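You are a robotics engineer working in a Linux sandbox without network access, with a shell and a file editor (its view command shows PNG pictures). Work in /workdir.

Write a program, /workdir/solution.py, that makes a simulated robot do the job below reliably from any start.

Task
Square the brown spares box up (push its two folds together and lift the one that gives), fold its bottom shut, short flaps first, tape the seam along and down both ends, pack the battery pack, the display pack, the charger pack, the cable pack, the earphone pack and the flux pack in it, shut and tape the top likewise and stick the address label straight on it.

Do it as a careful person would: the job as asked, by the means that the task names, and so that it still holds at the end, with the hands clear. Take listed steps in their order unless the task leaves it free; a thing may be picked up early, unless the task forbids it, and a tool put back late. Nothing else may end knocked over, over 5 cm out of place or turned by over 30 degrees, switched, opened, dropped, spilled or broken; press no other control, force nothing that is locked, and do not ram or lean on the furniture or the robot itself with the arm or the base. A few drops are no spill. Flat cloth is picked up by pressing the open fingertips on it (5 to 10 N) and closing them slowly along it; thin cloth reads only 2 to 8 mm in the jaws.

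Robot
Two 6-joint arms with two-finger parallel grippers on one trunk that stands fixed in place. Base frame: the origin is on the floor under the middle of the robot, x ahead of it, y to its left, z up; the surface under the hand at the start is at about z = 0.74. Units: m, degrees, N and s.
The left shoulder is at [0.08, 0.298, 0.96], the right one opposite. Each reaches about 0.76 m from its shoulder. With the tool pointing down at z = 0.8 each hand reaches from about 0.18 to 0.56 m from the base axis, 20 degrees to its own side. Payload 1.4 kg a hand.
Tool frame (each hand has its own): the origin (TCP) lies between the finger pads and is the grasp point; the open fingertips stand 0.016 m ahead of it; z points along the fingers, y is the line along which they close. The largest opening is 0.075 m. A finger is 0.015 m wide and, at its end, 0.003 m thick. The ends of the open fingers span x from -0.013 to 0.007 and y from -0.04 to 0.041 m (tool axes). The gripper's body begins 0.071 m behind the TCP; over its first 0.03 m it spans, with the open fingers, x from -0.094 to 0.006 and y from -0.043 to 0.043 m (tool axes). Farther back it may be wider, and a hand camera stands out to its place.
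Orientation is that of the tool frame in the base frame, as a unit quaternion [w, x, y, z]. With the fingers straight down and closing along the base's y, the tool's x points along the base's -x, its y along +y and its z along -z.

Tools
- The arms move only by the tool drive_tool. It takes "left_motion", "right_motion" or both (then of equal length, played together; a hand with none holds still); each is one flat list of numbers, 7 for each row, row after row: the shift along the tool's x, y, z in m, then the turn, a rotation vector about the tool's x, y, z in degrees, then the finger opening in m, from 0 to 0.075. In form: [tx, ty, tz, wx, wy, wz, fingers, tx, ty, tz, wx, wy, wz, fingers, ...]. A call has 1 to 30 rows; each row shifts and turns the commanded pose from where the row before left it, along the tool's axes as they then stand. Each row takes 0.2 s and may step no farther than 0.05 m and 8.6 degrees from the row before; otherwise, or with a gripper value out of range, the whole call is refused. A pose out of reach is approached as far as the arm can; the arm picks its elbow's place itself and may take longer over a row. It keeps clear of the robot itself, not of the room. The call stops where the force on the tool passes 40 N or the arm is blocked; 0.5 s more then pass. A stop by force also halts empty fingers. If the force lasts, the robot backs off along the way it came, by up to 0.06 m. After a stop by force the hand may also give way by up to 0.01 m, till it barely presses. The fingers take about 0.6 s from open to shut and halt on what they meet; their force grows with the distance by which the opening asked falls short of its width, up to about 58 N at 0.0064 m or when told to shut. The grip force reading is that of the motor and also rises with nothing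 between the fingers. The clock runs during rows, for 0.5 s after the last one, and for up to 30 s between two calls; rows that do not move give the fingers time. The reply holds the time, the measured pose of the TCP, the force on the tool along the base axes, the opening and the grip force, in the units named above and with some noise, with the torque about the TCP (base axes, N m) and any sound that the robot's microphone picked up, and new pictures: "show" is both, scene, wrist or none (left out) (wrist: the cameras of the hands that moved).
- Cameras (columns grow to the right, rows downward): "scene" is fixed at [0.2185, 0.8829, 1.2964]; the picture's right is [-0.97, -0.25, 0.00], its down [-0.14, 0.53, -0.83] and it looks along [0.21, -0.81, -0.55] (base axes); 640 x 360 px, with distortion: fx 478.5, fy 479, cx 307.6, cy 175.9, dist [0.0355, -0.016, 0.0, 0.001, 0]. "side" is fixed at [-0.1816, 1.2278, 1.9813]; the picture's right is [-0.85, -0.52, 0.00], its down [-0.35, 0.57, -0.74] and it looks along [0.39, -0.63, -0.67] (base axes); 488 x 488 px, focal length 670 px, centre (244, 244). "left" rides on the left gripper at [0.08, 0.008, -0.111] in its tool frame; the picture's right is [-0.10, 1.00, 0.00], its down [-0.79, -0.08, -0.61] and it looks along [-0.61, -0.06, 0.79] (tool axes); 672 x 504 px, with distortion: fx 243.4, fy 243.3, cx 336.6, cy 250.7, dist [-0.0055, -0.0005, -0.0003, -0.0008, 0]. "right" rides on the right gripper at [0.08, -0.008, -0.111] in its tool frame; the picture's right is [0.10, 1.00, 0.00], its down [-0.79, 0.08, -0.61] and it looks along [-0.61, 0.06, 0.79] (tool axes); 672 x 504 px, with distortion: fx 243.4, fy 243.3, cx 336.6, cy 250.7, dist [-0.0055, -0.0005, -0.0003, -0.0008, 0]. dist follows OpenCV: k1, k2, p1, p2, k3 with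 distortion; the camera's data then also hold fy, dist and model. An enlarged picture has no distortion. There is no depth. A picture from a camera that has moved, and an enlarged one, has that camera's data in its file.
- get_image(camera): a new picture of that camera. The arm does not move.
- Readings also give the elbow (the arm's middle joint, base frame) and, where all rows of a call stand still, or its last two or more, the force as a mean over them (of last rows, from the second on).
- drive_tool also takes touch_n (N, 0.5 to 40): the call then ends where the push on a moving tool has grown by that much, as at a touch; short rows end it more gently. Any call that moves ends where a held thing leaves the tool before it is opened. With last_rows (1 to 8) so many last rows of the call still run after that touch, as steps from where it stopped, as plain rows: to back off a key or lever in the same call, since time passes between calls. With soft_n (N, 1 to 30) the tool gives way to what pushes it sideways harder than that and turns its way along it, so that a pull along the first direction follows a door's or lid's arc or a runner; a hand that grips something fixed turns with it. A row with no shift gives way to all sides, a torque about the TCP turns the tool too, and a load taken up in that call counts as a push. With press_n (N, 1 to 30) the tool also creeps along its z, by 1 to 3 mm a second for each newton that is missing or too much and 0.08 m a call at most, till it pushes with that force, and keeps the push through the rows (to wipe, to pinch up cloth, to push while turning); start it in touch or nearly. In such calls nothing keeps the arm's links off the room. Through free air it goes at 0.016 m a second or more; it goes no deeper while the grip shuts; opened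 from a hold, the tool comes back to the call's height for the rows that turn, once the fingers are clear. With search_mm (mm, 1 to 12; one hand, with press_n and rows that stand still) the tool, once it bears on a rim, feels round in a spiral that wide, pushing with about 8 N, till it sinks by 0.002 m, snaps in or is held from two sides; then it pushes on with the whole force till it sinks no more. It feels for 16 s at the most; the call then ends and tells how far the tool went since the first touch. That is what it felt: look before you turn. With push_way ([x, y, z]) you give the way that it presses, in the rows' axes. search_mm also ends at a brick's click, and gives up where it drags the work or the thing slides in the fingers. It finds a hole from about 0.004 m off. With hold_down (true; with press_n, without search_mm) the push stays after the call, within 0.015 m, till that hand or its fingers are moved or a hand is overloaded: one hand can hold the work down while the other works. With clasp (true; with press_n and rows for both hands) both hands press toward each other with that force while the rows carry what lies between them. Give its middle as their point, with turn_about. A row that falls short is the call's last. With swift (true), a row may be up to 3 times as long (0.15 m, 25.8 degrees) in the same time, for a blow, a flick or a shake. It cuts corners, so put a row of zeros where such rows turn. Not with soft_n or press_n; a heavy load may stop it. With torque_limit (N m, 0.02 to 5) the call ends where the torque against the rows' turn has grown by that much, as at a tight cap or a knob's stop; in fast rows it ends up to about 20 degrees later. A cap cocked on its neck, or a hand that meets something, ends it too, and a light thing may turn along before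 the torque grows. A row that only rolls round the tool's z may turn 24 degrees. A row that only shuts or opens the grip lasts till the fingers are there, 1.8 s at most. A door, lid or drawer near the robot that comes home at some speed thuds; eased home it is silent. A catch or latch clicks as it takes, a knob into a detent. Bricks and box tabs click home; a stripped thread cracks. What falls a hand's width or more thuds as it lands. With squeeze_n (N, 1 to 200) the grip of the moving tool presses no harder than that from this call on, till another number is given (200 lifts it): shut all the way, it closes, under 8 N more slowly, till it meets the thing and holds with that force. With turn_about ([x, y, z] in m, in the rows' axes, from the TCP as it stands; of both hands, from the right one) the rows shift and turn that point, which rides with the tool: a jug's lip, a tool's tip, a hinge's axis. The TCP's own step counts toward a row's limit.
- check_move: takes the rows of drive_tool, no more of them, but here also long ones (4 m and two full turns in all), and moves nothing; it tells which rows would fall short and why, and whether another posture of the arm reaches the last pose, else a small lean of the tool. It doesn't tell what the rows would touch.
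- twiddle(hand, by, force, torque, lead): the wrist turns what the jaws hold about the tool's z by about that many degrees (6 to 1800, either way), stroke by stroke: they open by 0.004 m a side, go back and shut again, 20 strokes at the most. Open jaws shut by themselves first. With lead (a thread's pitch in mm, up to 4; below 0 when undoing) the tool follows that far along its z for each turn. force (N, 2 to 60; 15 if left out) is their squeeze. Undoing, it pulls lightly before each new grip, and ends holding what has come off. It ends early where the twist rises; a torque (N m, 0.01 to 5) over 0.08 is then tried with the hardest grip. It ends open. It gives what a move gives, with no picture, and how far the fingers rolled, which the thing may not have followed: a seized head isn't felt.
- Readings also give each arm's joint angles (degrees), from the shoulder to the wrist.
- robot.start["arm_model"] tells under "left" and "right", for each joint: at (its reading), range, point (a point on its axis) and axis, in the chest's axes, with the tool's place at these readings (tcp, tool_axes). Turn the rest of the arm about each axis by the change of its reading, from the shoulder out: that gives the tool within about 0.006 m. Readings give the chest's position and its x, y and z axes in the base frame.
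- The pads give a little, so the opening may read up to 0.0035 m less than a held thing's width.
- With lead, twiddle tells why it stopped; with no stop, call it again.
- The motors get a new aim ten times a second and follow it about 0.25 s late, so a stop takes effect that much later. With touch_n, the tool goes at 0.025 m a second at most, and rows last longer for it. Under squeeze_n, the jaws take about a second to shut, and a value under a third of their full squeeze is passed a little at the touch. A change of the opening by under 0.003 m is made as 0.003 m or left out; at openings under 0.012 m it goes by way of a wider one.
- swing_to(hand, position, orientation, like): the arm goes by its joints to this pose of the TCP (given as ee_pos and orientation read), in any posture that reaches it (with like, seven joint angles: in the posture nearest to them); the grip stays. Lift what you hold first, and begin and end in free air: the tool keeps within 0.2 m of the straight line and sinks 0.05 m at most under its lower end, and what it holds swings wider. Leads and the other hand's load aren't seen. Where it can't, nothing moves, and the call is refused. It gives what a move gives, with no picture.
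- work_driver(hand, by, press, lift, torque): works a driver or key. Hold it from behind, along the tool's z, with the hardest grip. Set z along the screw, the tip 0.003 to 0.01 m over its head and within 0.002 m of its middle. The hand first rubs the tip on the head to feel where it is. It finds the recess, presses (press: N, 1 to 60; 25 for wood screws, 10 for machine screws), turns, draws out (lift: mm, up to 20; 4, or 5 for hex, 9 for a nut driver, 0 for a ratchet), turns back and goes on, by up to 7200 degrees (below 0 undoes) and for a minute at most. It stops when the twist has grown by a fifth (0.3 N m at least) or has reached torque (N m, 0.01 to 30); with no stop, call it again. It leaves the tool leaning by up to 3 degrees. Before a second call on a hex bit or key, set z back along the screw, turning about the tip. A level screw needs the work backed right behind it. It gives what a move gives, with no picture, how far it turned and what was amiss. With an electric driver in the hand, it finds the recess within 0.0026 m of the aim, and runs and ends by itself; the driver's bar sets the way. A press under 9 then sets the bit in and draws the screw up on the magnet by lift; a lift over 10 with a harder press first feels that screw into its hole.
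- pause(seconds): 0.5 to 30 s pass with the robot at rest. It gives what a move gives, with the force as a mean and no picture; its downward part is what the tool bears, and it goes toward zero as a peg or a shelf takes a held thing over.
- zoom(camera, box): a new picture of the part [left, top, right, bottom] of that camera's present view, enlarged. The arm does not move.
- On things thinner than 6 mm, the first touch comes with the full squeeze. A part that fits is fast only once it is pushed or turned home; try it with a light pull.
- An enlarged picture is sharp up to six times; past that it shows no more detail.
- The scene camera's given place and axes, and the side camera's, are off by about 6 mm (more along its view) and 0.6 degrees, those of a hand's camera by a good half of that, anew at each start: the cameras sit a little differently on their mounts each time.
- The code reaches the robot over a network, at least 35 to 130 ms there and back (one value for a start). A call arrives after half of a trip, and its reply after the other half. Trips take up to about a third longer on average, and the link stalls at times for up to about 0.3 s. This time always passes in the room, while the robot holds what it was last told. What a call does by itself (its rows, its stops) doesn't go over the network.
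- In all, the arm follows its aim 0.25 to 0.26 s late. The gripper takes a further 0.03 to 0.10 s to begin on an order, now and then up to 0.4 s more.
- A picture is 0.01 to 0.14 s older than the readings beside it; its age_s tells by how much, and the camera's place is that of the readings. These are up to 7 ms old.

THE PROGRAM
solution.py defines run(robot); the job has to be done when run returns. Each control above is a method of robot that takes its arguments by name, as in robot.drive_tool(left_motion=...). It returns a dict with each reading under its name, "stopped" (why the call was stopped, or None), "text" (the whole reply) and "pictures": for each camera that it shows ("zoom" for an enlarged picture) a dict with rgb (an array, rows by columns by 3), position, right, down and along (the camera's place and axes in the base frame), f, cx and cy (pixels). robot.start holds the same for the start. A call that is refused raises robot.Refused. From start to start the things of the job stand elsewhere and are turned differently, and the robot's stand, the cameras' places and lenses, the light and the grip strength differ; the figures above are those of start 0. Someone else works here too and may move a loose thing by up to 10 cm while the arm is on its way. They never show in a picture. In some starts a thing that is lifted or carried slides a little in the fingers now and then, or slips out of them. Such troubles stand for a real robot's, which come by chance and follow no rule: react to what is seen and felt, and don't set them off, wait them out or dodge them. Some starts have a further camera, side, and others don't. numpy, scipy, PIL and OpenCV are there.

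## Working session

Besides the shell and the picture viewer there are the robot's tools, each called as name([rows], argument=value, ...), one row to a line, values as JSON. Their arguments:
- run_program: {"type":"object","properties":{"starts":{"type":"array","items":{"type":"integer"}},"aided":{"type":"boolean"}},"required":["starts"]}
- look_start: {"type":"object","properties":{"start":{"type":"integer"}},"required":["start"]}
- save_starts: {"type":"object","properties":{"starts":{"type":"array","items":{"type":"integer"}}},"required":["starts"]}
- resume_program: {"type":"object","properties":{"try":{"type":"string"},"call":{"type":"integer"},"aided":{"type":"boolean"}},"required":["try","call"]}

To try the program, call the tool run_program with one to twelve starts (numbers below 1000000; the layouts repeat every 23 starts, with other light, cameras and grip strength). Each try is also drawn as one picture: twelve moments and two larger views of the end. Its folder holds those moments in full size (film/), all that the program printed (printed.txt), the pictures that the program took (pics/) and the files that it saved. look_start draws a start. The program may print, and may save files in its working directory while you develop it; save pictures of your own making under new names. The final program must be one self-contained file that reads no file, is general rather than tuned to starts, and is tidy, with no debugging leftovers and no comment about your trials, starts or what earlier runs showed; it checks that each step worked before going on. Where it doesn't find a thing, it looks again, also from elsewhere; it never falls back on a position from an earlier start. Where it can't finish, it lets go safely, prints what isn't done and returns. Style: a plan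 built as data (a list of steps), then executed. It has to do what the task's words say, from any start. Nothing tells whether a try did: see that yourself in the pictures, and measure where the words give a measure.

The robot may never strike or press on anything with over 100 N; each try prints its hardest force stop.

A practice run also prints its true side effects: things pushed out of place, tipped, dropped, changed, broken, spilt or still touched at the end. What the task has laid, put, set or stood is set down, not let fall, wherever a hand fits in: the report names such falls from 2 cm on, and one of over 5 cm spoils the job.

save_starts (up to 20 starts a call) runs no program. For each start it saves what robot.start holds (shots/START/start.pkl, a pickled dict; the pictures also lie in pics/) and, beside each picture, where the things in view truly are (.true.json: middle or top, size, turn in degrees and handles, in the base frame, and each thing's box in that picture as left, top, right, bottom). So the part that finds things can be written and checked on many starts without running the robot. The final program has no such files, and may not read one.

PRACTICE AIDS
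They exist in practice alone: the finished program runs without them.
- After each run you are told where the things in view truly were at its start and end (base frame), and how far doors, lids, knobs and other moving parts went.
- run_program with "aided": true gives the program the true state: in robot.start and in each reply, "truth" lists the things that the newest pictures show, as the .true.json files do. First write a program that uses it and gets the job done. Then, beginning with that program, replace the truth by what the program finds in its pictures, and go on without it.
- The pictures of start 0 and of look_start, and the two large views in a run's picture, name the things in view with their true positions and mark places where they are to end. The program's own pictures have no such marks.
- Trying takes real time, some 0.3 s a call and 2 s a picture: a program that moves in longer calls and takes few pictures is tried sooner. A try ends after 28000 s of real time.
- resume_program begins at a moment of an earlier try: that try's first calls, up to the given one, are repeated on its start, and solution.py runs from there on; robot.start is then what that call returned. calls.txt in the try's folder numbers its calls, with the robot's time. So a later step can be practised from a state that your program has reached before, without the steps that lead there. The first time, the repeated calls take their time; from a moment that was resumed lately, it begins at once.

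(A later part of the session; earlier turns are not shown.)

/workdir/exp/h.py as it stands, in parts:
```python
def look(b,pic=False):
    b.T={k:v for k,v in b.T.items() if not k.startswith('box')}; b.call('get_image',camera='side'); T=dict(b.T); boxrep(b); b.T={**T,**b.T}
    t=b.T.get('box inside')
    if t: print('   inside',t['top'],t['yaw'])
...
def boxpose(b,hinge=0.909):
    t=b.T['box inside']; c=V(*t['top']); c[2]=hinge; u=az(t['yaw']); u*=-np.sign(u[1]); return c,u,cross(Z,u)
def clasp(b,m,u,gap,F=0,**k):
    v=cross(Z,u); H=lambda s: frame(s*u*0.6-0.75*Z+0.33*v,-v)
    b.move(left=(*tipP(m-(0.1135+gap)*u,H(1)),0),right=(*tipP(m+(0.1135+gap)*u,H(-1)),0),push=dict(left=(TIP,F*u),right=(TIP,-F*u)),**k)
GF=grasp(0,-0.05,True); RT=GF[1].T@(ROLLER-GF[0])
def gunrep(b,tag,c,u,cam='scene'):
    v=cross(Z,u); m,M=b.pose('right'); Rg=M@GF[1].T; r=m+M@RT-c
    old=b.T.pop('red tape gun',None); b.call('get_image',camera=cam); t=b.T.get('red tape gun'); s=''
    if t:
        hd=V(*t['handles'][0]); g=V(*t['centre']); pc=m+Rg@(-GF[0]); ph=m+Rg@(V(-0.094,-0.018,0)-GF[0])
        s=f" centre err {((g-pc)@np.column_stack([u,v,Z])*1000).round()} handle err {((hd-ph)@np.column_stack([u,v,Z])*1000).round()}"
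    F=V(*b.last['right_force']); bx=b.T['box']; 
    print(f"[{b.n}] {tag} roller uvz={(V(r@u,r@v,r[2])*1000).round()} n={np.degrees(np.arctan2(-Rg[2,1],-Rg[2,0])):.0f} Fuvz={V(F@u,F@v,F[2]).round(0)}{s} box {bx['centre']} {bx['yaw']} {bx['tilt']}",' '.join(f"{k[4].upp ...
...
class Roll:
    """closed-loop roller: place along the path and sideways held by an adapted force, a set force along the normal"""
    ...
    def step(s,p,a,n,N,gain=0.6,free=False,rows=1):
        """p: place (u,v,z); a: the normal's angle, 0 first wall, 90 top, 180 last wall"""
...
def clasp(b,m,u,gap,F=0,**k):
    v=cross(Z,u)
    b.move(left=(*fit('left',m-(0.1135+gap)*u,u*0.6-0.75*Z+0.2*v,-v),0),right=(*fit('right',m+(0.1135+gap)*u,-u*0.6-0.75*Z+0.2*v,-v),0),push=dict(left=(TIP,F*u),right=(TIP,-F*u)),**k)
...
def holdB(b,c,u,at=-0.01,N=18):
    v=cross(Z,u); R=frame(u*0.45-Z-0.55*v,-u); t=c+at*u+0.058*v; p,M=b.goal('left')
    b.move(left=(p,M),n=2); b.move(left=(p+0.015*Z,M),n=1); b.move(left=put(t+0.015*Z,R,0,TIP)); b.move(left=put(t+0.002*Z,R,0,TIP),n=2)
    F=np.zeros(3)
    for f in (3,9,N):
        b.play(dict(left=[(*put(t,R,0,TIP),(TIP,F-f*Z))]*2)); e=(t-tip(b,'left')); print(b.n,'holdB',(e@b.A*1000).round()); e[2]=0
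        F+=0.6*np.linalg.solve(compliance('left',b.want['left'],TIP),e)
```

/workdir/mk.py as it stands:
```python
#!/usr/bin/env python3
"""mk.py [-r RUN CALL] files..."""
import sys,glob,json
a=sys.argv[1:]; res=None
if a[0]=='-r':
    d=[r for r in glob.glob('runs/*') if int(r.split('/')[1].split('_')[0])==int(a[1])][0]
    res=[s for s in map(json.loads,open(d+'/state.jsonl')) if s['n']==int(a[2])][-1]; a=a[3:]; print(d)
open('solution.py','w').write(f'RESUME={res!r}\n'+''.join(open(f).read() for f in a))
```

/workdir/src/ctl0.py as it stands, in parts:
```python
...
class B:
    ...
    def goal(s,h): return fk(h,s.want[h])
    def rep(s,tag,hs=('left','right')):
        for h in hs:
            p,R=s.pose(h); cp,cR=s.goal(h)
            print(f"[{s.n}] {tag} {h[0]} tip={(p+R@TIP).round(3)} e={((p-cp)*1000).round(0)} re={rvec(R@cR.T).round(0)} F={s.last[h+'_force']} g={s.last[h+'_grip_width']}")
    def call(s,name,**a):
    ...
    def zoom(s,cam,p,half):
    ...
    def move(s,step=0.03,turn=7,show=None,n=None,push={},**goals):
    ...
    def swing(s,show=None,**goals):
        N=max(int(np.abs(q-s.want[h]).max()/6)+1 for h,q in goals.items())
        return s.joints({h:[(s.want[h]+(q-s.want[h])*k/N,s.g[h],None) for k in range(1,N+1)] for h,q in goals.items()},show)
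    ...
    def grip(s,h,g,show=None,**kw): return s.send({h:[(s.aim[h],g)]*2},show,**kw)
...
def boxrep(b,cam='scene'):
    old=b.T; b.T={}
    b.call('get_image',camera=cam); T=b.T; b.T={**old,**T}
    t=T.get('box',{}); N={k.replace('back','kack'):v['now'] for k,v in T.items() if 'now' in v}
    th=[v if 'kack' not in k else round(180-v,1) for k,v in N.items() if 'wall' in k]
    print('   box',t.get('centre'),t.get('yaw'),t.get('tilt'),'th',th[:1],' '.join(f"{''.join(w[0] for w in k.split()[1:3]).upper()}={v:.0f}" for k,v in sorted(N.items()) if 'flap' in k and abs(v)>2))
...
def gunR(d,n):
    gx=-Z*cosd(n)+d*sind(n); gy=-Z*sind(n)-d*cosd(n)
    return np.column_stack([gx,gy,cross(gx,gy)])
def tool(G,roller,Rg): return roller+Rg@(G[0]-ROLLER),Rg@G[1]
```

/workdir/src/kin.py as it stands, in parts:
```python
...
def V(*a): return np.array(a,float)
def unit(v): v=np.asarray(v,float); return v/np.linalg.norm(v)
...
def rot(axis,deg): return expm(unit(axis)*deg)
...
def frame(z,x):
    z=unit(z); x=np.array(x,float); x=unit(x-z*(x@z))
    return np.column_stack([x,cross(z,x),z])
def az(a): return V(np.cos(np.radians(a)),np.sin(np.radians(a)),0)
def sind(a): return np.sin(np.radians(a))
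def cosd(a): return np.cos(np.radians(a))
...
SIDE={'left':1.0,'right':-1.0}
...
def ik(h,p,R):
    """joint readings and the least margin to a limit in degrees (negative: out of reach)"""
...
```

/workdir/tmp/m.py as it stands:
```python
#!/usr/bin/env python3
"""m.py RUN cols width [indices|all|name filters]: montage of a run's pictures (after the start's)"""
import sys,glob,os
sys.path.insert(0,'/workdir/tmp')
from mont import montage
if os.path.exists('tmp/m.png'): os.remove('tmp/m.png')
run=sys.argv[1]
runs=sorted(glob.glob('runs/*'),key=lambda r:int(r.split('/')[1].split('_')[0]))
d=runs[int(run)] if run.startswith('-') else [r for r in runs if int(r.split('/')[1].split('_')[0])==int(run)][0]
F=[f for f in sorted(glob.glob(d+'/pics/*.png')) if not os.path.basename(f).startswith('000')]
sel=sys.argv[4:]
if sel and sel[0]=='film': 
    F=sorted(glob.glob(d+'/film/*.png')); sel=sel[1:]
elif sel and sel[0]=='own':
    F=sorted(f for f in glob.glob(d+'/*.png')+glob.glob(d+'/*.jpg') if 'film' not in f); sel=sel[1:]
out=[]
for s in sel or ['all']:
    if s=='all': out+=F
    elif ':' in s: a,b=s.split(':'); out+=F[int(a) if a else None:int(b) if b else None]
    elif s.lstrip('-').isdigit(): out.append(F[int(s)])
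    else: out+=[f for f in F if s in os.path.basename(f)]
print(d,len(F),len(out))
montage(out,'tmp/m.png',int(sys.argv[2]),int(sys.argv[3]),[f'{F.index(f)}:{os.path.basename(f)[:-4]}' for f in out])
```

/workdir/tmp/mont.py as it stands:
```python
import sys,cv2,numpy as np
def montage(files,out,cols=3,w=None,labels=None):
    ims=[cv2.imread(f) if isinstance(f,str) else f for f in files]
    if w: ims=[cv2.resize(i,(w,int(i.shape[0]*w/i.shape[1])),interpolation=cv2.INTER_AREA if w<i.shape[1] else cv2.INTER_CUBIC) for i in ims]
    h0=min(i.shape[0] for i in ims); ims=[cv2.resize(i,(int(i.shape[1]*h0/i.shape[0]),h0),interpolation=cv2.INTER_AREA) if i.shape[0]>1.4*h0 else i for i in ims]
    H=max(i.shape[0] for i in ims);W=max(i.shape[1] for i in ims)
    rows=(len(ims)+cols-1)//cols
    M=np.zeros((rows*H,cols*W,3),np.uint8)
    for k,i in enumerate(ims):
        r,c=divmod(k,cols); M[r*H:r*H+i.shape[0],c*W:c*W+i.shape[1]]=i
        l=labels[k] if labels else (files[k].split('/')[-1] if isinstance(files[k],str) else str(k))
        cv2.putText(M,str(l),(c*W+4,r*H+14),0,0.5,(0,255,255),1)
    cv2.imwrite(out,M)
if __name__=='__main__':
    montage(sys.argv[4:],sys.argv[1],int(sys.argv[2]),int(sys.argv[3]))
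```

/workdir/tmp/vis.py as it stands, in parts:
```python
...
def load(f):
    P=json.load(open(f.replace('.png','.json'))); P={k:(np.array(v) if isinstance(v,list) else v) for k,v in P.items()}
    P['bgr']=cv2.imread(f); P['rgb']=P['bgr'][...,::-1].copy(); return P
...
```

View /workdir/tmp/m.png

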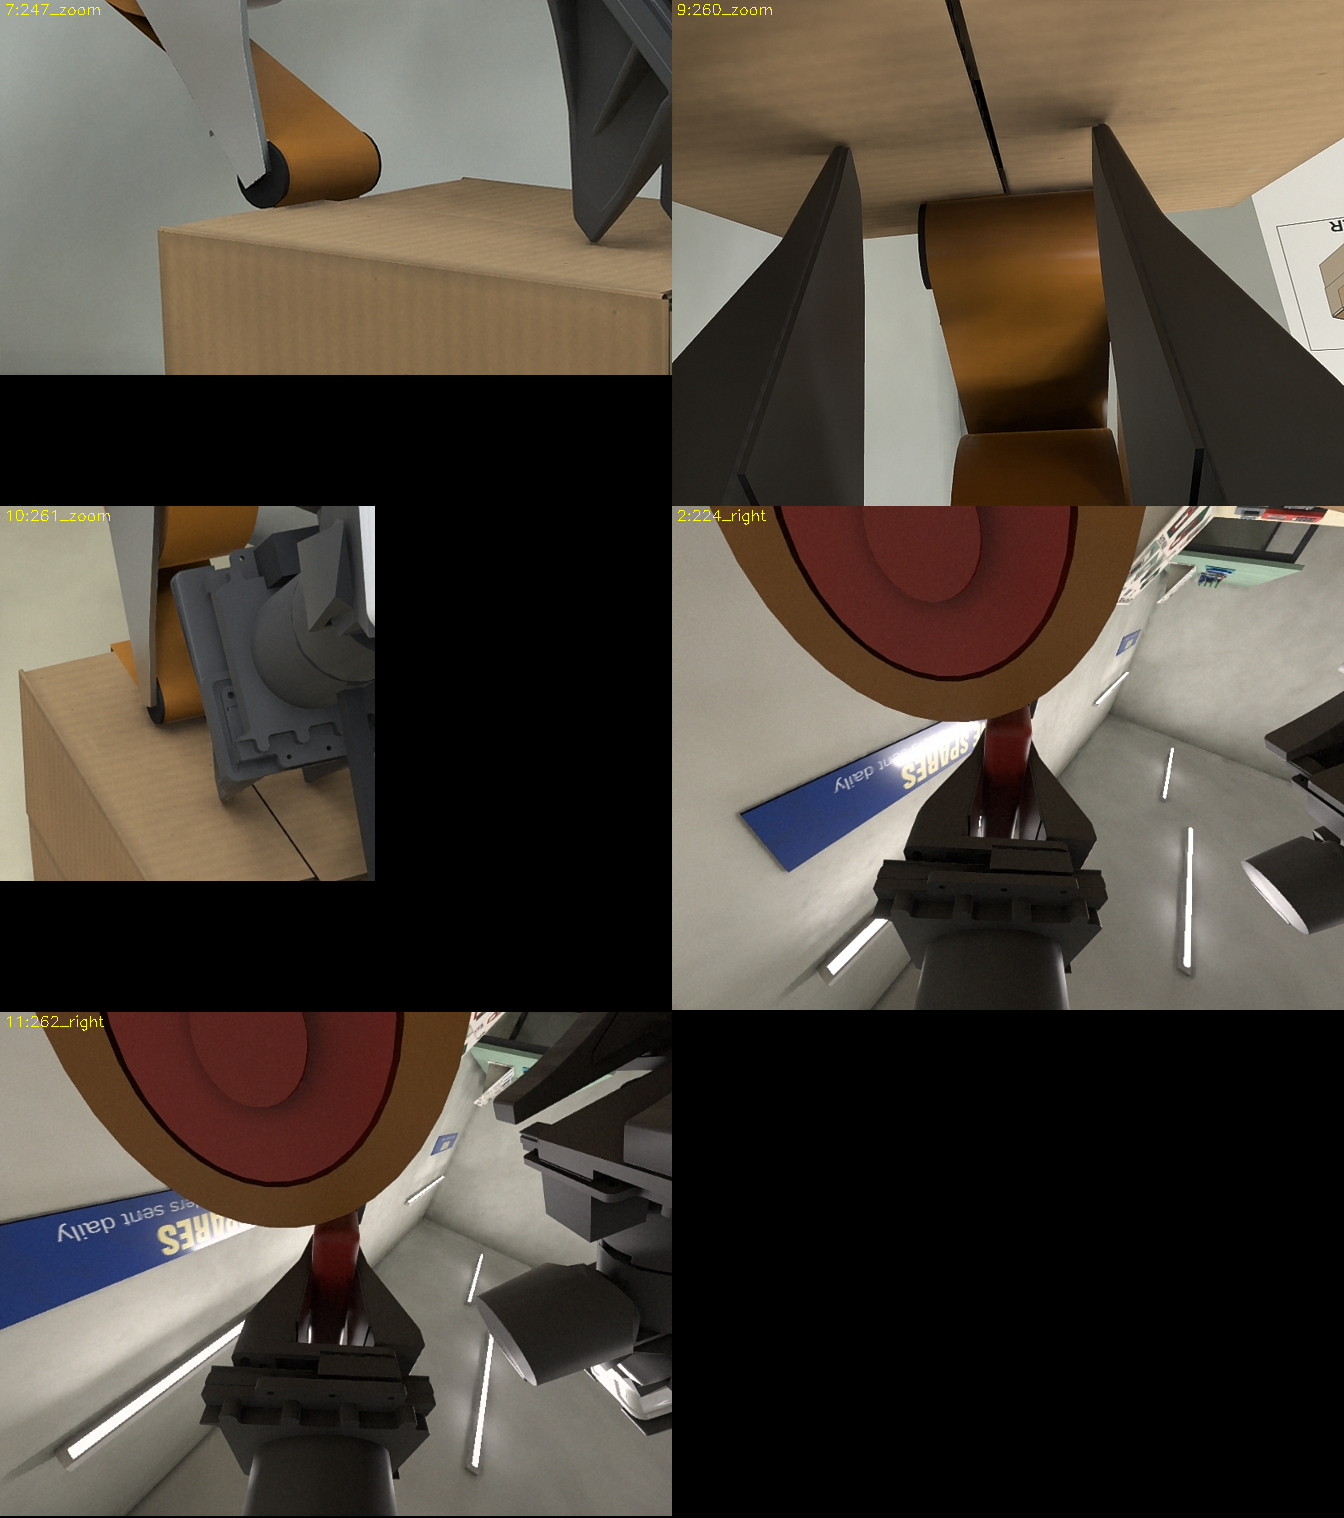

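```bash
cd /workdir
cat > exp/e30.py <<'E'
def run(robot):
    b=B(robot); c,u,v=boxpose(b,0.915); b.A=np.column_stack([u,v,Z])
    r=Roll(b,c,u); r.T=0.3; r.S=-0.6; gunrep(b,'',c,u)
    holdB(b,c,u); gunrep(b,'B',c,u); r.T=0.6
    for s in np.arange(0.028,-0.1,-0.01): r.step((s,0,0.012),90,np.interp(s,[-0.095,0.03],[-57,-5]),5)
    gunrep(b,'',c,u); b.zoom('scene',c-0.08*u,0.1)
    for s,z,a,N in ((-0.102,0.011,90,3),(-0.11,0.012,90,1.5),(-0.118,0.011,110,1.5),(-0.125,0.005,150,1.5),(-0.126,-0.003,180,1.5)): r.step((s,0,z),a,-57,N,free=True)
    b.zoom('scene',c-0.1*u,0.1)
    for k,z in enumerate(np.arange(-0.008,-0.06,-0.006)): r.step((-0.12,0,z),180,-57,min(3+k,5))
    gunrep(b,'',c,u); b.zoom('scene',c-0.1*u-0.03*Z,0.1)
    for n in (-52,-47,-42,-37,-32): r.step((-0.12,0,-0.057),180,n,5)
    gunrep(b,'',c,u); b.zoom('scene',c-0.1*u-0.03*Z,0.1)
E
./mk.py -r 48 214 src/kin.py src/ctl0.py exp/h.py exp/e30.py
```

```text
runs/048_start12
```

resume_program(try="048_start12", call=214, aided=true)

```text
start 12: the program ran to its end; ended at 282 s after 48 calls; force stops 0; side effects: so carton back bottom is still touched; so gun is still touched; picture: runs/049_start12/film.png
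truly, at the start (base frame, m): brown spares box middle [0.317, 0.166, 0.742], turned -85.0 degrees; battery pack middle [0.385, 0.516, 0.751], turned 157.0 degrees; brown spares box inside top [0.275, 0.163, 0.818], turned -85.0 degrees; display pack middle [0.605, 0.454, 0.752], turned -148.0 degrees; charger pack middle [0.411, 0.372, 0.758], turned 83.0 degrees; cable pack middle [0.555, 0.154, 0.754], turned -22.0 degrees; earphone pack middle [0.569, 0.302, 0.755], turned 152.0 degrees; flux pack middle [0.527, 0.069, 0.756], turned 2.0 degrees; address label middle [0.509, -0.354, 0.815], turned -93.0 degrees; brown spares box left bottom flap middle [0.232, 0.194, 0.748], turned to 0.0 degrees (shut 90.0, open 0.0); brown spares box left wall middle [0.314, 0.201, 0.748], turned to 2.0 degrees (shut 90.0, open 0.0); brown spares box front bottom flap middle [0.231, 0.159, 0.742], turned to 0.0 degrees (shut 90.0, open 0.0); brown spares box left top flap middle [0.396, 0.209, 0.748], turned to 0.0 degrees (shut 90.0, open 0.0); label feeder middle [0.535, -0.355, 0.777], turned -93.0 degrees; brown spares box front top flap middle [0.403, 0.174, 0.742], turned to 0.0 degrees (shut 90.0, open 0.0); red tape gun middle [0.489, -0.195, 0.769], turned 7.0 degrees
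truly, at the end (base frame, m): brown spares box middle [0.398, -0.083, 0.864], turned -31.0 degrees; battery pack middle [0.385, 0.516, 0.751], turned 157.0 degrees; brown spares box inside top [0.438, -0.017, 0.906], turned -31.0 degrees; display pack middle [0.605, 0.454, 0.752], turned -148.0 degrees; charger pack middle [0.412, 0.375, 0.758], turned 83.0 degrees; cable pack middle [0.555, 0.154, 0.754], turned -22.0 degrees; earphone pack middle [0.569, 0.302, 0.755], turned 152.0 degrees; flux pack middle [0.527, 0.069, 0.756], turned 2.0 degrees; brown spares box back bottom flap middle [0.463, 0.013, 0.912], turned to 90.2 degrees (shut 90.0, open 0.0); brown spares box back wall middle [0.483, 0.045, 0.864], turned to 92.5 degrees (shut 90.0, open 0.0); red tape gun middle [0.299, 0.07, 1.008], turned -32.0 degrees; brown spares box left bottom flap middle [0.377, 0.018, 0.906], turned to 93.9 degrees (shut 90.0, open 0.0); brown spares box front bottom flap middle [0.418, -0.05, 0.912], turned to 90.4 degrees (shut 90.0, open 0.0); brown spares box right bottom flap middle [0.504, -0.056, 0.907], turned to 92.5 degrees (shut 90.0, open 0.0); brown spares box left wall middle [0.345, 0.04, 0.864], turned to 87.5 degrees (shut 90.0, open 0.0); brown spares box back top flap middle [0.482, 0.044, 0.778], turned to 1.4 degrees (shut 90.0, open 0.0)
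truly, parts that move: brown spares box left bottom flap turns from 90 (shut) to 0 (open) degrees: 0 at the start, 0 to 94.2 on the way, 93.9 at the end; brown spares box left wall turns from 90 (shut) to 0 (open) degrees: 2 at the start, 2 to 87.5 on the way, 87.5 at the end; brown spares box front bottom flap turns from 90 (shut) to 0 (open) degrees: 0 at the start, 0 to 90.5 on the way, 90.4 at the end; brown spares box left top flap turns from 90 (shut) to 0 (open) degrees: 0 at the start, 0 to 1.2 on the way, 1.2 at the end; brown spares box front top flap turns from 90 (shut) to 0 (open) degrees: 0 at the start, 0 to 0 on the way, 0 at the end; brown spares box back bottom flap turns from 90 (shut) to 0 (open) degrees: 89.6 at the start, 89.6 to 90.2 on the way, 90.2 at the end; brown spares box back wall turns from 90 (shut) to 0 (open) degrees: 92.6 at the start, 92.5 to 92.6 on the way, 92.5 at the end; brown spares box right bottom flap turns from 90 (shut) to 0 (open) degrees: 92.5 at the start, 92.5 to 92.5 on the way, 92.5 at the end
a=90 n=-27 at=[-25.   0.   6.] e=-3,-0 N=5.0 T=-0.2 S=0.3 Fn=5 Ft=-1
230 a=90 n=-31 at=[-33.  -1.   5.] e=-1,1 N=5.0 T=-0.5 S=0.5 Fn=4 Ft=-1
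231 a=90 n=-35 at=[-42.  -2.   4.] e=-0,2 N=5.0 T=-0.8 S=1.1 Fn=6 Ft=1 rip
232 a=90 n=-39 at=[-52.   0.   3.] e=-0,-0 N=5.0 T=-1.2 S=2.0 Fn=4 Ft=-0
233 a=90 n=-43 at=[-64.   0.   3.] e=-2,-0 N=5.0 T=-1.2 S=2.0 Fn=5 Ft=-0
234 a=90 n=-47 at=[-74.   1.   2.] e=-2,-1 N=5.0 T=-1.5 S=2.3 Fn=4 Ft=0
235 a=90 n=-52 at=[-81.   2.   2.] e=1,-2 N=5.0 T=-1.6 S=2.4 Fn=5 Ft=-1
236 a=90 n=-56 at=[-90.   1.   2.] e=2,-1 N=5.0 T=-1.0 S=1.5 Fn=5 Ft=-1 rip
[237]  roller uvz=[-90.   1.   2.] n=-56 Fuvz=[ 1. -1.  2.] centre err [-3. -2.  4.] handle err [-5. -3. -2.] box [0.393, -0.079, 0.864] -33.0 90 F=90 B=90
239 a=90 n=-57 at=[-104.   -3.    3.] e=-2,3 N=3.0 T=-0.4 S=0.7 Fn=1 Ft=-1
240 a=90 n=-57 at=[-109.    1.   12.] e=1,-1 N=1.5 T=-1.5 S=2.2 Fn=0 Ft=-3
241 a=110 n=-57 at=[-113.   -0.   12.] e=5,0 N=1.5 T=-1.1 S=1.6 Fn=-1 Ft=-2
242 a=150 n=-57 at=[-119.   -3.    8.] e=5,3 N=1.5 T=-0.5 S=1.0 Fn=-2 Ft=-1
243 a=180 n=-57 at=[-126.    6.   10.] e=13,-6 N=1.5 T=-0.0 S=2.0 Fn=1 Ft=-3
245 a=180 n=-57 at=[-119.   -2.   -2.] e=6,2 N=3.0 T=1.0 S=2.0 Fn=1 Ft=-3
246 a=180 n=-57 at=[-119.    6.   -4.] e=10,-6 N=4.0 T=2.2 S=3.5 Fn=2 Ft=-3
247 a=180 n=-57 at=[-118.   10.   -5.] e=15,-10 N=5.0 T=2.8 S=3.3 Fn=3 Ft=-5 rip
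248 a=180 n=-57 at=[-118.   10.   -5.] e=21,-10 N=5.0 T=3.7 S=2.7 Fn=4 Ft=-6
249 a=180 n=-57 at=[-123.   -3.  -50.] e=-18,3 N=5.0 T=5.5 S=3.1 Fn=4 Ft=0
250 a=180 n=-57 at=[-123.   -9.  -55.] e=-17,9 N=5.0 T=2.9 S=0.9 Fn=1 Ft=-1
251 a=180 n=-57 at=[-122.   -6.  -52.] e=-8,6 N=5.0 T=1.6 S=0.9 Fn=1 Ft=-0 rip
252 a=180 n=-57 at=[-121.   -1.  -49.] e=1,1 N=5.0 T=1.2 S=1.4 Fn=4 Ft=-3
253 a=180 n=-57 at=[-122.    2.  -54.] e=2,-2 N=5.0 T=1.7 S=2.2 Fn=4 Ft=-3
[254]  roller uvz=[-122.    2.  -54.] n=-57 Fuvz=[-4. -1. -1.] centre err [-6. -3.  2.] handle err [-8. -5. -2.] box [0.393, -0.08, 0.864] -33.0 90 F=90 B=90
256 a=180 n=-52 at=[-122.    5.  -52.] e=5,-5 N=5.0 T=1.7 S=1.8 Fn=5 Ft=1
257 a=180 n=-47 at=[-121.    4.  -51.] e=6,-4 N=5.0 T=1.5 S=0.9 Fn=6 Ft=2
258 a=180 n=-42 at=[-121.    2.  -55.] e=2,-2 N=5.0 T=1.9 S=0.9 Fn=6 Ft=1
259 a=180 n=-37 at=[-122.    3.  -55.] e=2,-3 N=5.0 T=1.8 S=0.5 Fn=6 Ft=2 snap
260 a=180 n=-32 at=[-119.    2.  -53.] e=4,-2 N=5.0 T=1.5 S=-0.2 Fn=5 Ft=2
[261]  roller uvz=[-119.    2.  -53.] n=-32 Fuvz=[-5. -1. -5.] centre err [-8. -4.  1.] handle err [-10.  -3.  -2.] box [0.398, -0.083, 0.864] -31.0 90 F=90 B=90
```

```bash
cd /workdir && head -14 runs/049_start12/printed.txt | cut -c1-150; tmp/m.py 49 2 672 zoom
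```

```text
[215]  roller uvz=[37.  0. 10.] n=-3 Fuvz=[3. 4. 2.] centre err [-2. -1.  3.] handle err [-7. -4.  1.] box [0.393, -0.079, 0.864] -33.0 90 F=90 B=90
220 holdB [ 1. -1. -3.]
221 holdB [ 1. -2. -2.]
222 holdB [ 1. -2.  0.]
[223] B roller uvz=[37.  0. 10.] n=-3 Fuvz=[4. 4. 2.] centre err [-2. -0.  3.] handle err [-7. -3.  1.] box [0.393, -0.079, 0.864] -33.0 90 F=90 B=90
224 a=90 n=-6 at=[24. -1. 10.] e=-4,1 N=5.0 T=0.6 S=-0.6 Fn=6 Ft=-2 rip
225 a=90 n=-10 at=[12. -1.  9.] e=-6,1 N=5.0 T=0.4 S=-0.4 Fn=5 Ft=-2
226 a=90 n=-14 at=[ 4. -0.  8.] e=-4,0 N=5.0 T=0.0 S=0.0 Fn=4 Ft=-2 rip
227 a=90 n=-18 at=[-4. -0.  7.] e=-2,0 N=5.0 T=-0.2 S=0.3 Fn=5 Ft=-1
228 a=90 n=-22 at=[-11.   1.   7.] e=1,-1 N=5.0 T=-0.3 S=0.5 Fn=4 Ft=-1 rip
229 a=90 n=-27 at=[-25.   0.   6.] e=-3,-0 N=5.0 T=-0.2 S=0.3 Fn=5 Ft=-1
230 a=90 n=-31 at=[-33.  -1.   5.] e=-1,1 N=5.0 T=-0.5 S=0.5 Fn=4 Ft=-1
231 a=90 n=-35 at=[-42.  -2.   4.] e=-0,2 N=5.0 T=-0.8 S=1.1 Fn=6 Ft=1 rip
232 a=90 n=-39 at=[-52.   0.   3.] e=-0,-0 N=5.0 T=-1.2 S=2.0 Fn=4 Ft=-0
runs/049_start12 9 4
```

View /workdir/tmp/m.png

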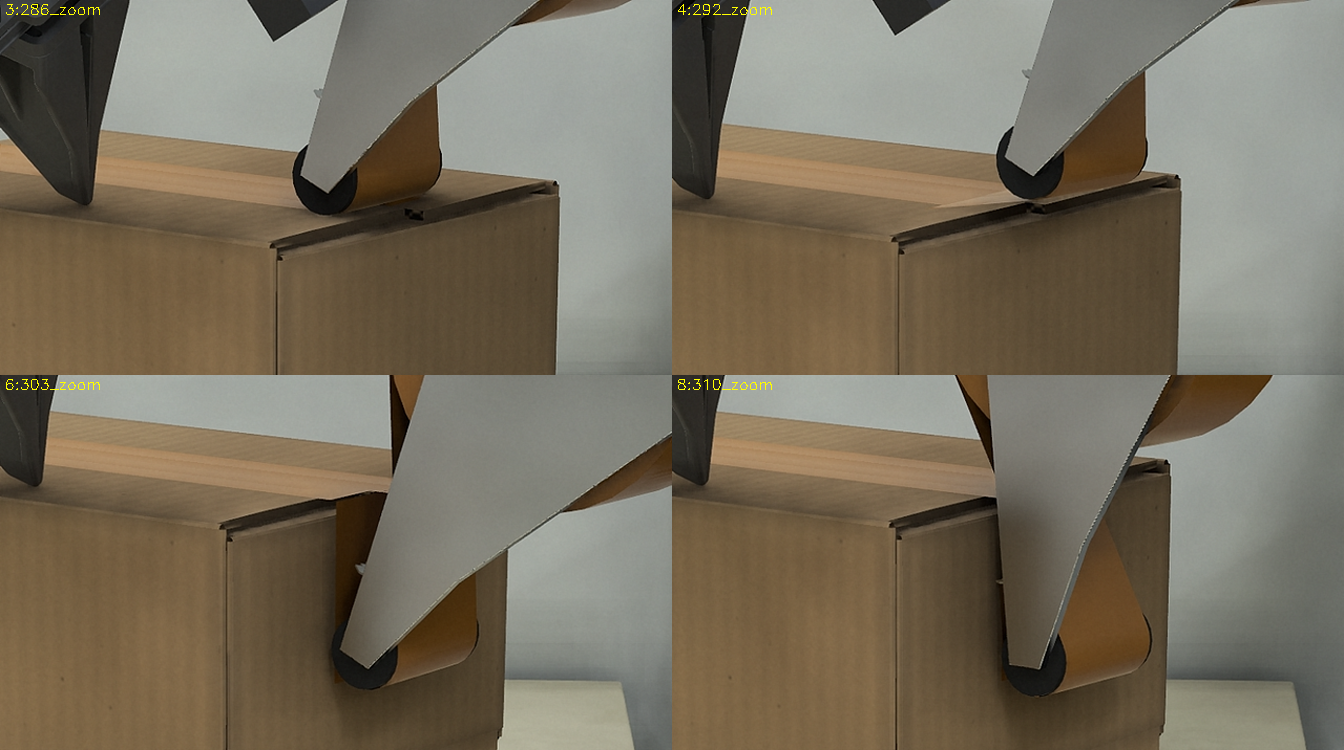

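```bash
cd /workdir
cat >> exp/h.py <<'E'
def parkgun(b,gun):
    H='right'; g=V(*gun['centre']); Rg=rot(Z,gun['yaw']); p,R=g+Rg@GF[0],Rg@GF[1]
    b.swing(right=ik(H,p+0.16*Z,R)[0]); b.move(right=(p+0.03*Z,R)); b.rep('above',[H]); b.move(right=(p,R),step=0.006); b.load[H]=None; b.move(right=(p,R),n=3); b.rep('down',[H])
    b.grip(H,0.05); b.move(right=(p+0.1*Z,R)); b.swing(right=ik(H,V(0.34,-0.2,1.0),frame(-Z+0.4*X,-X))[0])
def shove(b,c0,yaw0,c1,yaw1,z,F=3):
    u=az(yaw0); m=V(*c0[:2],z)
    clasp(b,m+V(0,0,0.99-z),u,0.04); clasp(b,m,u,0.015); clasp(b,m,u,0,F,n=3)
    for k in np.linspace(0,1,int(abs(yaw1-yaw0)/8)+3)[1:]: clasp(b,V(*(c0[:2]+(c1[:2]-c0[:2])*k),z),az(yaw0+(yaw1-yaw0)*k),0,F,n=2)
    m=V(*c1[:2],z); u=az(yaw1); clasp(b,m,u,0.02,n=3); return m,u
E
cat > exp/e31.py <<'E'
def run(robot):
    b=B(robot); c,u,v=boxpose(b,0.915); b.A=np.column_stack([u,v,Z]); gun=dict(centre=[0.376,-0.291,0.769],yaw=-82)
    P=lambda s,z,n: (*tool(GF,c+s*u+z*Z,gunR(-u,n)),0)
    b.move(right=P(-0.145,-0.055,-35),n=3); b.move(right=P(-0.145,0.04,-35)); b.zoom('scene',c-0.1*u-0.03*Z,0.1)
    p,M=b.goal('left'); b.move(left=(p,M),n=2); b.move(left=(p+0.04*Z,M)); b.move(left=(V(0.36,0.25,1.0),frame(-Z+0.4*X,-X)))
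    b.move(right=P(0.1,0.06,-10)); parkgun(b,gun); look(b); print(b.T['red tape gun'])
    b.zoom('side',c,0.17); b.zoom('scene',c-0.03*Z,0.16); b.zoom('scene',V(0.85,0.05,0.88),0.2); b.zoom('side',V(0.85,0.05,0.88),0.25)
    c,u,v=boxpose(b,0.915); m,u=shove(b,c,np.degrees(np.arctan2(u[1],u[0])),V(0.42,0.0,0),-75,0.86); look(b)
    c,u,v=boxpose(b,0.915); m=c-0.083*Z+0.018*v
    clasp(b,m,u,0.01); clasp(b,m,u,0,3.5,n=3); b.rep('clasp')
    clasp(b,m+0.03*Z,u,0,3.5,n=3); boxrep(b); clasp(b,m+0.07*Z,u,0,3.5,n=3); boxrep(b); b.call('pause',seconds=1.5); boxrep(b)
E
./mk.py -r 49 261 src/kin.py src/ctl0.py exp/h.py exp/e31.py
```

```text
runs/049_start12
```

resume_program(try="049_start12", call=261, aided=true)

```text
start 12: the program ran to its end; ended at 331 s after 41 calls; force stops 0; side effects: so carton left top is still touched; so carton right top is still touched; picture: runs/050_start12/film.png
truly, at the start (base frame, m): brown spares box middle [0.317, 0.166, 0.742], turned -85.0 degrees; battery pack middle [0.385, 0.516, 0.751], turned 157.0 degrees; brown spares box inside top [0.275, 0.163, 0.818], turned -85.0 degrees; display pack middle [0.605, 0.454, 0.752], turned -148.0 degrees; charger pack middle [0.411, 0.372, 0.758], turned 83.0 degrees; cable pack middle [0.555, 0.154, 0.754], turned -22.0 degrees; earphone pack middle [0.569, 0.302, 0.755], turned 152.0 degrees; flux pack middle [0.527, 0.069, 0.756], turned 2.0 degrees; address label middle [0.509, -0.354, 0.815], turned -93.0 degrees; brown spares box left bottom flap middle [0.232, 0.194, 0.748], turned to 0.0 degrees (shut 90.0, open 0.0); brown spares box left wall middle [0.314, 0.201, 0.748], turned to 2.0 degrees (shut 90.0, open 0.0); brown spares box front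 bottom flap middle [0.231, 0.159, 0.742], turned to 0.0 degrees (shut 90.0, open 0.0); brown spares box left top flap middle [0.396, 0.209, 0.748], turned to 0.0 degrees (shut 90.0, open 0.0); label feeder middle [0.535, -0.355, 0.777], turned -93.0 degrees; brown spares box front top flap middle [0.403, 0.174, 0.742], turned to 0.0 degrees (shut 90.0, open 0.0); red tape gun middle [0.489, -0.195, 0.769], turned 7.0 degrees
truly, at the end (base frame, m): brown spares box middle [0.451, 0.019, 0.771], turned -75.0 degrees; battery pack middle [0.385, 0.516, 0.751], turned 157.0 degrees; display pack middle [0.605, 0.454, 0.752], turned -148.0 degrees; charger pack middle [0.412, 0.375, 0.758], turned 83.0 degrees; cable pack middle [0.555, 0.154, 0.754], turned -22.0 degrees; earphone pack middle [0.569, 0.302, 0.755], turned 152.0 degrees; flux pack middle [0.533, 0.07, 0.756], turned 11.0 degrees; brown spares box right top flap middle [0.5, -0.086, 0.882], turned to 0.4 degrees (shut 90.0, open 0.0); brown spares box left top flap middle [0.442, 0.128, 0.881], turned to 1.4 degrees (shut 90.0, open 0.0); brown spares box right wall middle [0.437, -0.104, 0.833], turned to 87.5 degrees (shut 90.0, open 0.0); brown spares box left wall middle [0.378, 0.112, 0.832], turned to 87.5 degrees (shut 90.0, open 0.0); brown spares box right bottom flap middle [0.392, -0.077, 0.807], turned to 90.4 degrees (shut 90.0, open 0.0); brown spares box back top flap middle [0.431, 0.008, 0.945], turned to 0.6 degrees (shut 90.0, open 0.0); brown spares box left bottom flap middle [0.356, 0.066, 0.805], turned to 91.3 degrees (shut 90.0, open 0.0); brown spares box back wall middle [0.364, -0.011, 0.894], turned to 92.5 degrees (shut 90.0, open 0.0); brown spares box back bottom flap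 middle [0.349, -0.015, 0.834], turned to 90.2 degrees (shut 90.0, open 0.0)
truly, parts that move: brown spares box left bottom flap turns from 90 (shut) to 0 (open) degrees: 0 at the start, 0 to 94.2 on the way, 91.3 at the end; brown spares box left wall turns from 90 (shut) to 0 (open) degrees: 2 at the start, 2 to 87.5 on the way, 87.5 at the end; brown spares box front bottom flap turns from 90 (shut) to 0 (open) degrees: 0 at the start, 0 to 90.5 on the way, 90.3 at the end; brown spares box left top flap turns from 90 (shut) to 0 (open) degrees: 0 at the start, 0 to 1.4 on the way, 1.4 at the end; brown spares box front top flap turns from 90 (shut) to 0 (open) degrees: 0 at the start, 0 to 1.3 on the way, 0.8 at the end; brown spares box back bottom flap turns from 90 (shut) to 0 (open) degrees: 90.2 at the start, 90.2 to 90.2 on the way, 90.2 at the end; brown spares box back wall turns from 90 (shut) to 0 (open) degrees: 92.5 at the start, 92.5 to 92.5 on the way, 92.5 at the end; brown spares box right wall turns from 90 (shut) to 0 (open) degrees: 87.5 at the start, 87.5 to 87.5 on the way, 87.5 at the end
[270] above r tip=[ 0.344 -0.244  0.771] e=[-7.  0. -3.] re=[0. 2. 1.] F=[-0.1, -0.1, -2.5] g=0.0217
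[272] down r tip=[ 0.349 -0.244  0.743] e=[-2.  0. -1.] re=[-0.  1.  1.] F=[-0.2, 1.9, 1.1] g=0.0217
   box [0.397, -0.082, 0.864] -32.0 90 th [87.5] FB=90 KB=90 LB=94
   inside [0.437, -0.017, 0.906] -32.0
{'name': 'red tape gun', 'centre': [0.38, -0.289, 0.769], 'size': [0.307, 0.125, 0.058], 'yaw': -78.0, 'tilt': 0, 'foot_top_z': [0.74, 0.798], 'handles': [[0.344, -0.201, 0.769]]}
   box [0.347, -0.018, 0.864] -73.0 90 th [87.5] FB=90 KB=90 LB=94
   inside [0.421, 0.005, 0.906] -73.0
[296] clasp l tip=[0.409 0.121 0.837] e=[4. 3. 5.] re=[-0. -1.  1.] F=[-5.6, 6.2, 2.7] g=0.0
[296] clasp r tip=[ 0.469 -0.097  0.834] e=[-2.  1.  2.] re=[1. 1. 0.] F=[4.5, -4.2, 0.7] g=0.0
   box [0.337, -0.016, 0.859] -72.0 73 th [87.5] KB=90 LB=94
   box [0.522, 0.034, 0.936] -75.0 134 th [87.5] FB=90 KB=90 LB=92
   box [0.451, 0.019, 0.771] -75.0 37 th [87.5] FB=90 KB=90 LB=91
```

```bash
cd /workdir && tmp/m.py 50 3 520 0 3 4 5 6 -3 -2 -1
```

```text
runs/050_start12 13 8
```

View /workdir/tmp/m.png

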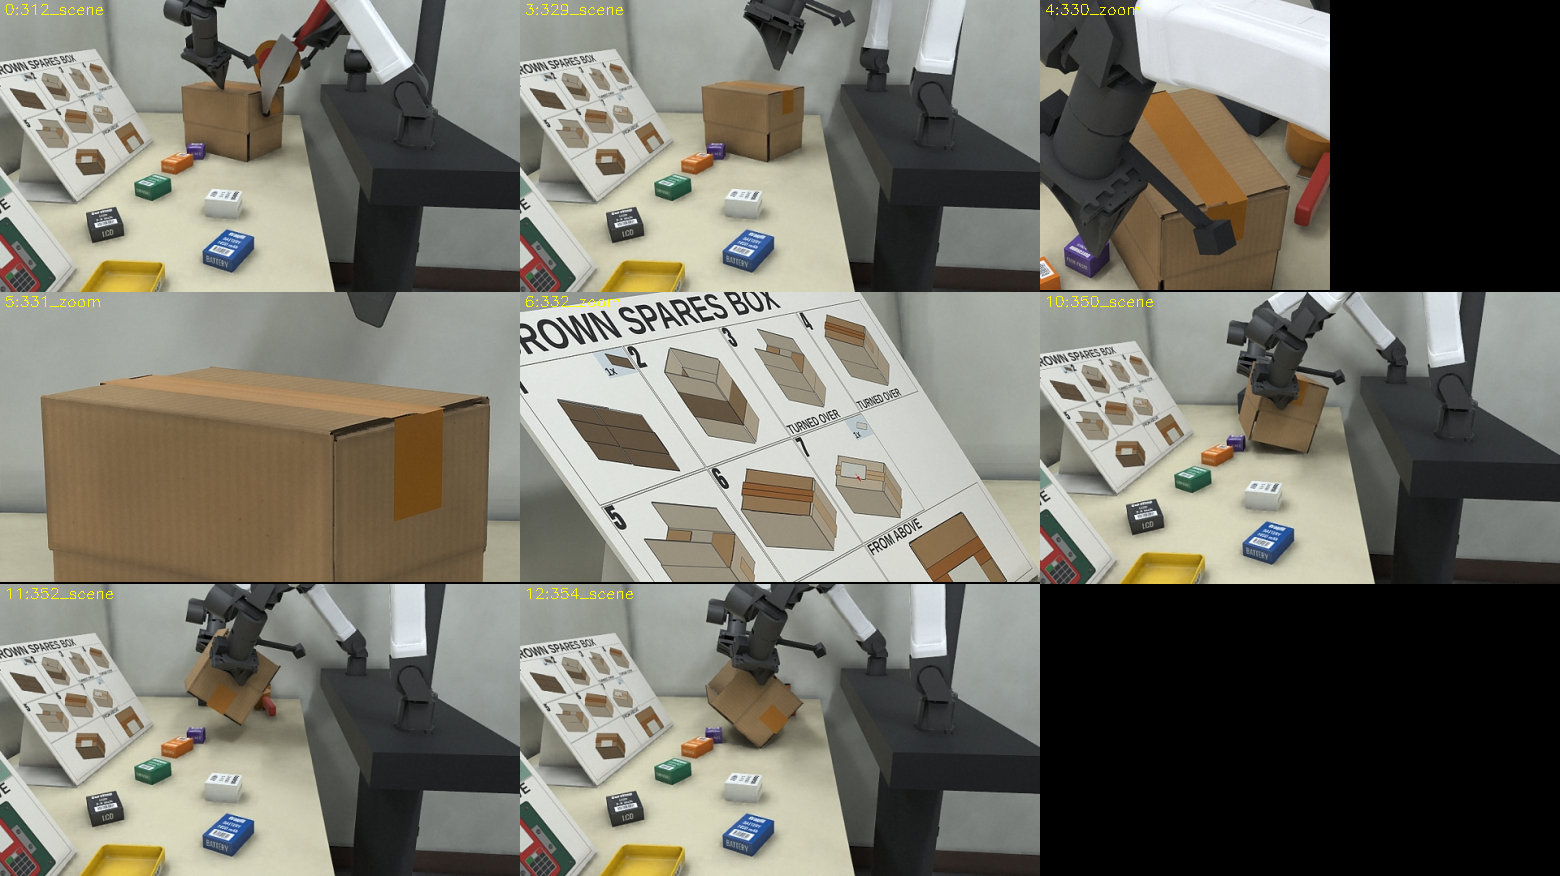

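```bash
cd /workdir && grep -n "" runs/050_start12/calls.txt | sed -n '280,300p' | tr '\n' ';'; python3 - <<'E'
exec(open('src/kin.py').read())
import glob
out=[]
for s in range(23):
    T={}
    for f in glob.glob(f'shots/{s}/pics/*.true.json')+glob.glob(f'shots/{s}/*.true.json'):
        d=json.load(open(f)); d=d if isinstance(d,list) else d.get('things',d)
        for t in d: T[t['name']]=t
    row=[]
    for n,t in T.items():
        if n.endswith('pack'):
            c=V(*t['centre']); best=[]
            for h in SIDE:
                e=unit((c-V(0.06,0.3*SIDE[h],0))*V(1,1,0)); L=99
                for lean in range(0,60,3):
                    m=max(ik(h,c+V(0,0,dz),frame(-Z*cosd(lean)+e*sind(lean),az(t['yaw']+k)))[1] for k in(90,-90) for dz in (0.03,))
                    if m>4: L=lean;break
                best.append(L)
            row.append(f"{n[:3]}({c[0]:.2f},{c[1]:.2f}){best[0]}/{best[1] if best[1]<99 else '-'}")
    print(s,*sorted(row))
E
```

```text
280:280 309.3 s zoom;281:281 309.4 s zoom;282:282 312.2 s drive_tool;283:283 313.8 s drive_tool;284:284 315.1 s drive_tool;285:285 316.1 s drive_tool;286:286 317.2 s drive_tool;287:287 318.4 s drive_tool;288:288 319.6 s drive_tool;289:289 320.6 s drive_tool;290:290 321.7 s drive_tool;291:291 322.7 s drive_tool;292:292 323.9 s drive_tool;293:293 324.0 s get_image;294:294 324.1 s get_image;295:295 325.3 s drive_tool;296:296 326.5 s drive_tool;297:297 327.7 s drive_tool;298:298 327.8 s get_image;299:299 329.0 s drive_tool;300:300 329.1 s get_image;0 bat(0.64,0.18)24/- cab(0.63,0.37)12/- cha(0.54,0.33)0/- dis(0.36,0.27)0/36 ear(0.35,0.42)0/- flu(0.45,0.37)0/-
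1 bat(0.26,0.26)0/18 cab(0.50,0.32)0/- cha(0.24,0.43)0/- dis(0.60,0.36)3/- ear(0.47,0.25)0/45 flu(0.35,0.36)0/51
2 bat(0.39,0.26)0/36 cab(0.65,0.10)33/51 cha(0.49,0.41)0/- dis(0.51,0.29)0/- ear(0.70,0.38)39/- flu(0.62,0.22)9/-
3 bat(0.46,0.32)0/- cab(0.54,0.14)0/39 cha(0.23,0.39)0/- dis(0.28,0.26)0/27 ear(0.35,0.36)0/51 flu(0.59,0.30)12/-
4 bat(0.55,0.42)6/- cab(0.41,0.41)0/- cha(0.46,0.30)0/54 dis(0.35,0.52)0/- ear(0.24,0.37)0/45 flu(0.33,0.33)0/39
5 bat(0.43,0.41)0/- cab(0.61,0.09)27/36 cha(0.47,0.29)0/51 dis(0.69,0.36)24/- ear(0.36,0.20)0/24 flu(0.66,0.24)30/-
6 bat(0.32,0.26)0/30 cab(0.31,0.38)0/- cha(0.44,0.34)0/- dis(0.63,0.26)12/- ear(0.23,0.30)0/30 flu(0.50,0.17)0/39
7 bat(0.23,0.28)0/30 cab(0.52,0.19)0/45 cha(0.56,0.05)21/27 dis(0.28,0.46)0/- ear(0.55,-0.05)30/12 flu(0.32,0.25)0/30
8 bat(0.54,0.06)15/18 cab(0.45,0.46)0/- cha(0.34,0.49)0/- dis(0.34,0.29)0/30 ear(0.54,0.37)0/- flu(0.63,0.31)12/-
9 bat(0.43,0.49)0/- cab(0.60,0.47)21/- cha(0.71,0.20)42/- dis(0.71,0.35)42/- ear(0.55,0.31)3/- flu(0.50,0.41)0/-
10 bat(0.23,0.28)0/30 cab(0.29,0.49)0/- cha(0.61,0.25)18/- dis(0.28,0.39)0/54 ear(0.56,0.38)6/- flu(0.42,0.33)0/57
11 bat(0.61,0.34)18/- cab(0.61,0.17)21/- cha(0.50,0.33)0/- dis(0.41,0.39)0/- ear(0.71,0.29)30/- flu(0.65,0.49)33/-
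12 bat(0.39,0.52)0/- cab(0.56,0.15)0/45 cha(0.41,0.37)0/- dis(0.60,0.45)9/- ear(0.57,0.30)0/- flu(0.53,0.07)0/24
13 bat(0.34,0.51)0/- cab(0.63,0.25)24/- cha(0.68,0.43)24/- dis(0.39,0.36)0/- ear(0.62,0.51)30/- flu(0.57,0.41)0/-
14 bat(0.34,0.35)0/57 cab(0.70,0.35)24/- cha(0.56,0.31)6/- dis(0.44,0.55)0/- ear(0.66,0.22)30/- flu(0.47,0.40)0/-
15 bat(0.23,0.26)0/24 cab(0.38,0.26)0/30 cha(0.50,0.24)0/51 dis(0.29,0.35)0/42 ear(0.55,0.40)6/- flu(0.47,0.06)0/6
16 bat(0.42,0.27)0/42 cab(0.57,0.33)0/- cha(0.62,0.21)18/- dis(0.36,0.38)0/- ear(0.51,0.20)0/45 flu(0.33,0.28)0/36
17 bat(0.20,0.39)0/45 cab(0.31,0.49)0/- cha(0.33,0.34)0/51 dis(0.54,0.41)0/- ear(0.51,0.16)0/39 flu(0.50,0.30)0/-
18 bat(0.61,0.40)15/- cab(0.43,0.39)0/- cha(0.61,0.12)24/51 dis(0.38,0.57)0/- ear(0.52,0.47)3/- flu(0.54,0.21)0/54
19 bat(0.35,0.38)0/- cab(0.68,0.25)33/- cha(0.59,0.34)0/- dis(0.70,0.37)39/- ear(0.45,0.36)0/- flu(0.48,0.27)0/57
20 bat(0.30,0.26)0/30 cab(0.60,0.40)15/- cha(0.42,0.29)0/39 dis(0.23,0.40)0/- ear(0.31,0.47)0/- flu(0.38,0.36)0/-
21 bat(0.31,0.25)0/21 cab(0.63,0.32)21/- cha(0.58,0.06)18/36 dis(0.30,0.37)0/51 ear(0.59,0.17)15/57 flu(0.54,0.28)0/-
22 bat(0.60,0.32)15/- cab(0.62,0.23)21/- cha(0.54,0.17)0/45 dis(0.38,0.30)0/48 ear(0.63,-0.14)99/24 flu(0.64,0.06)24/45
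```

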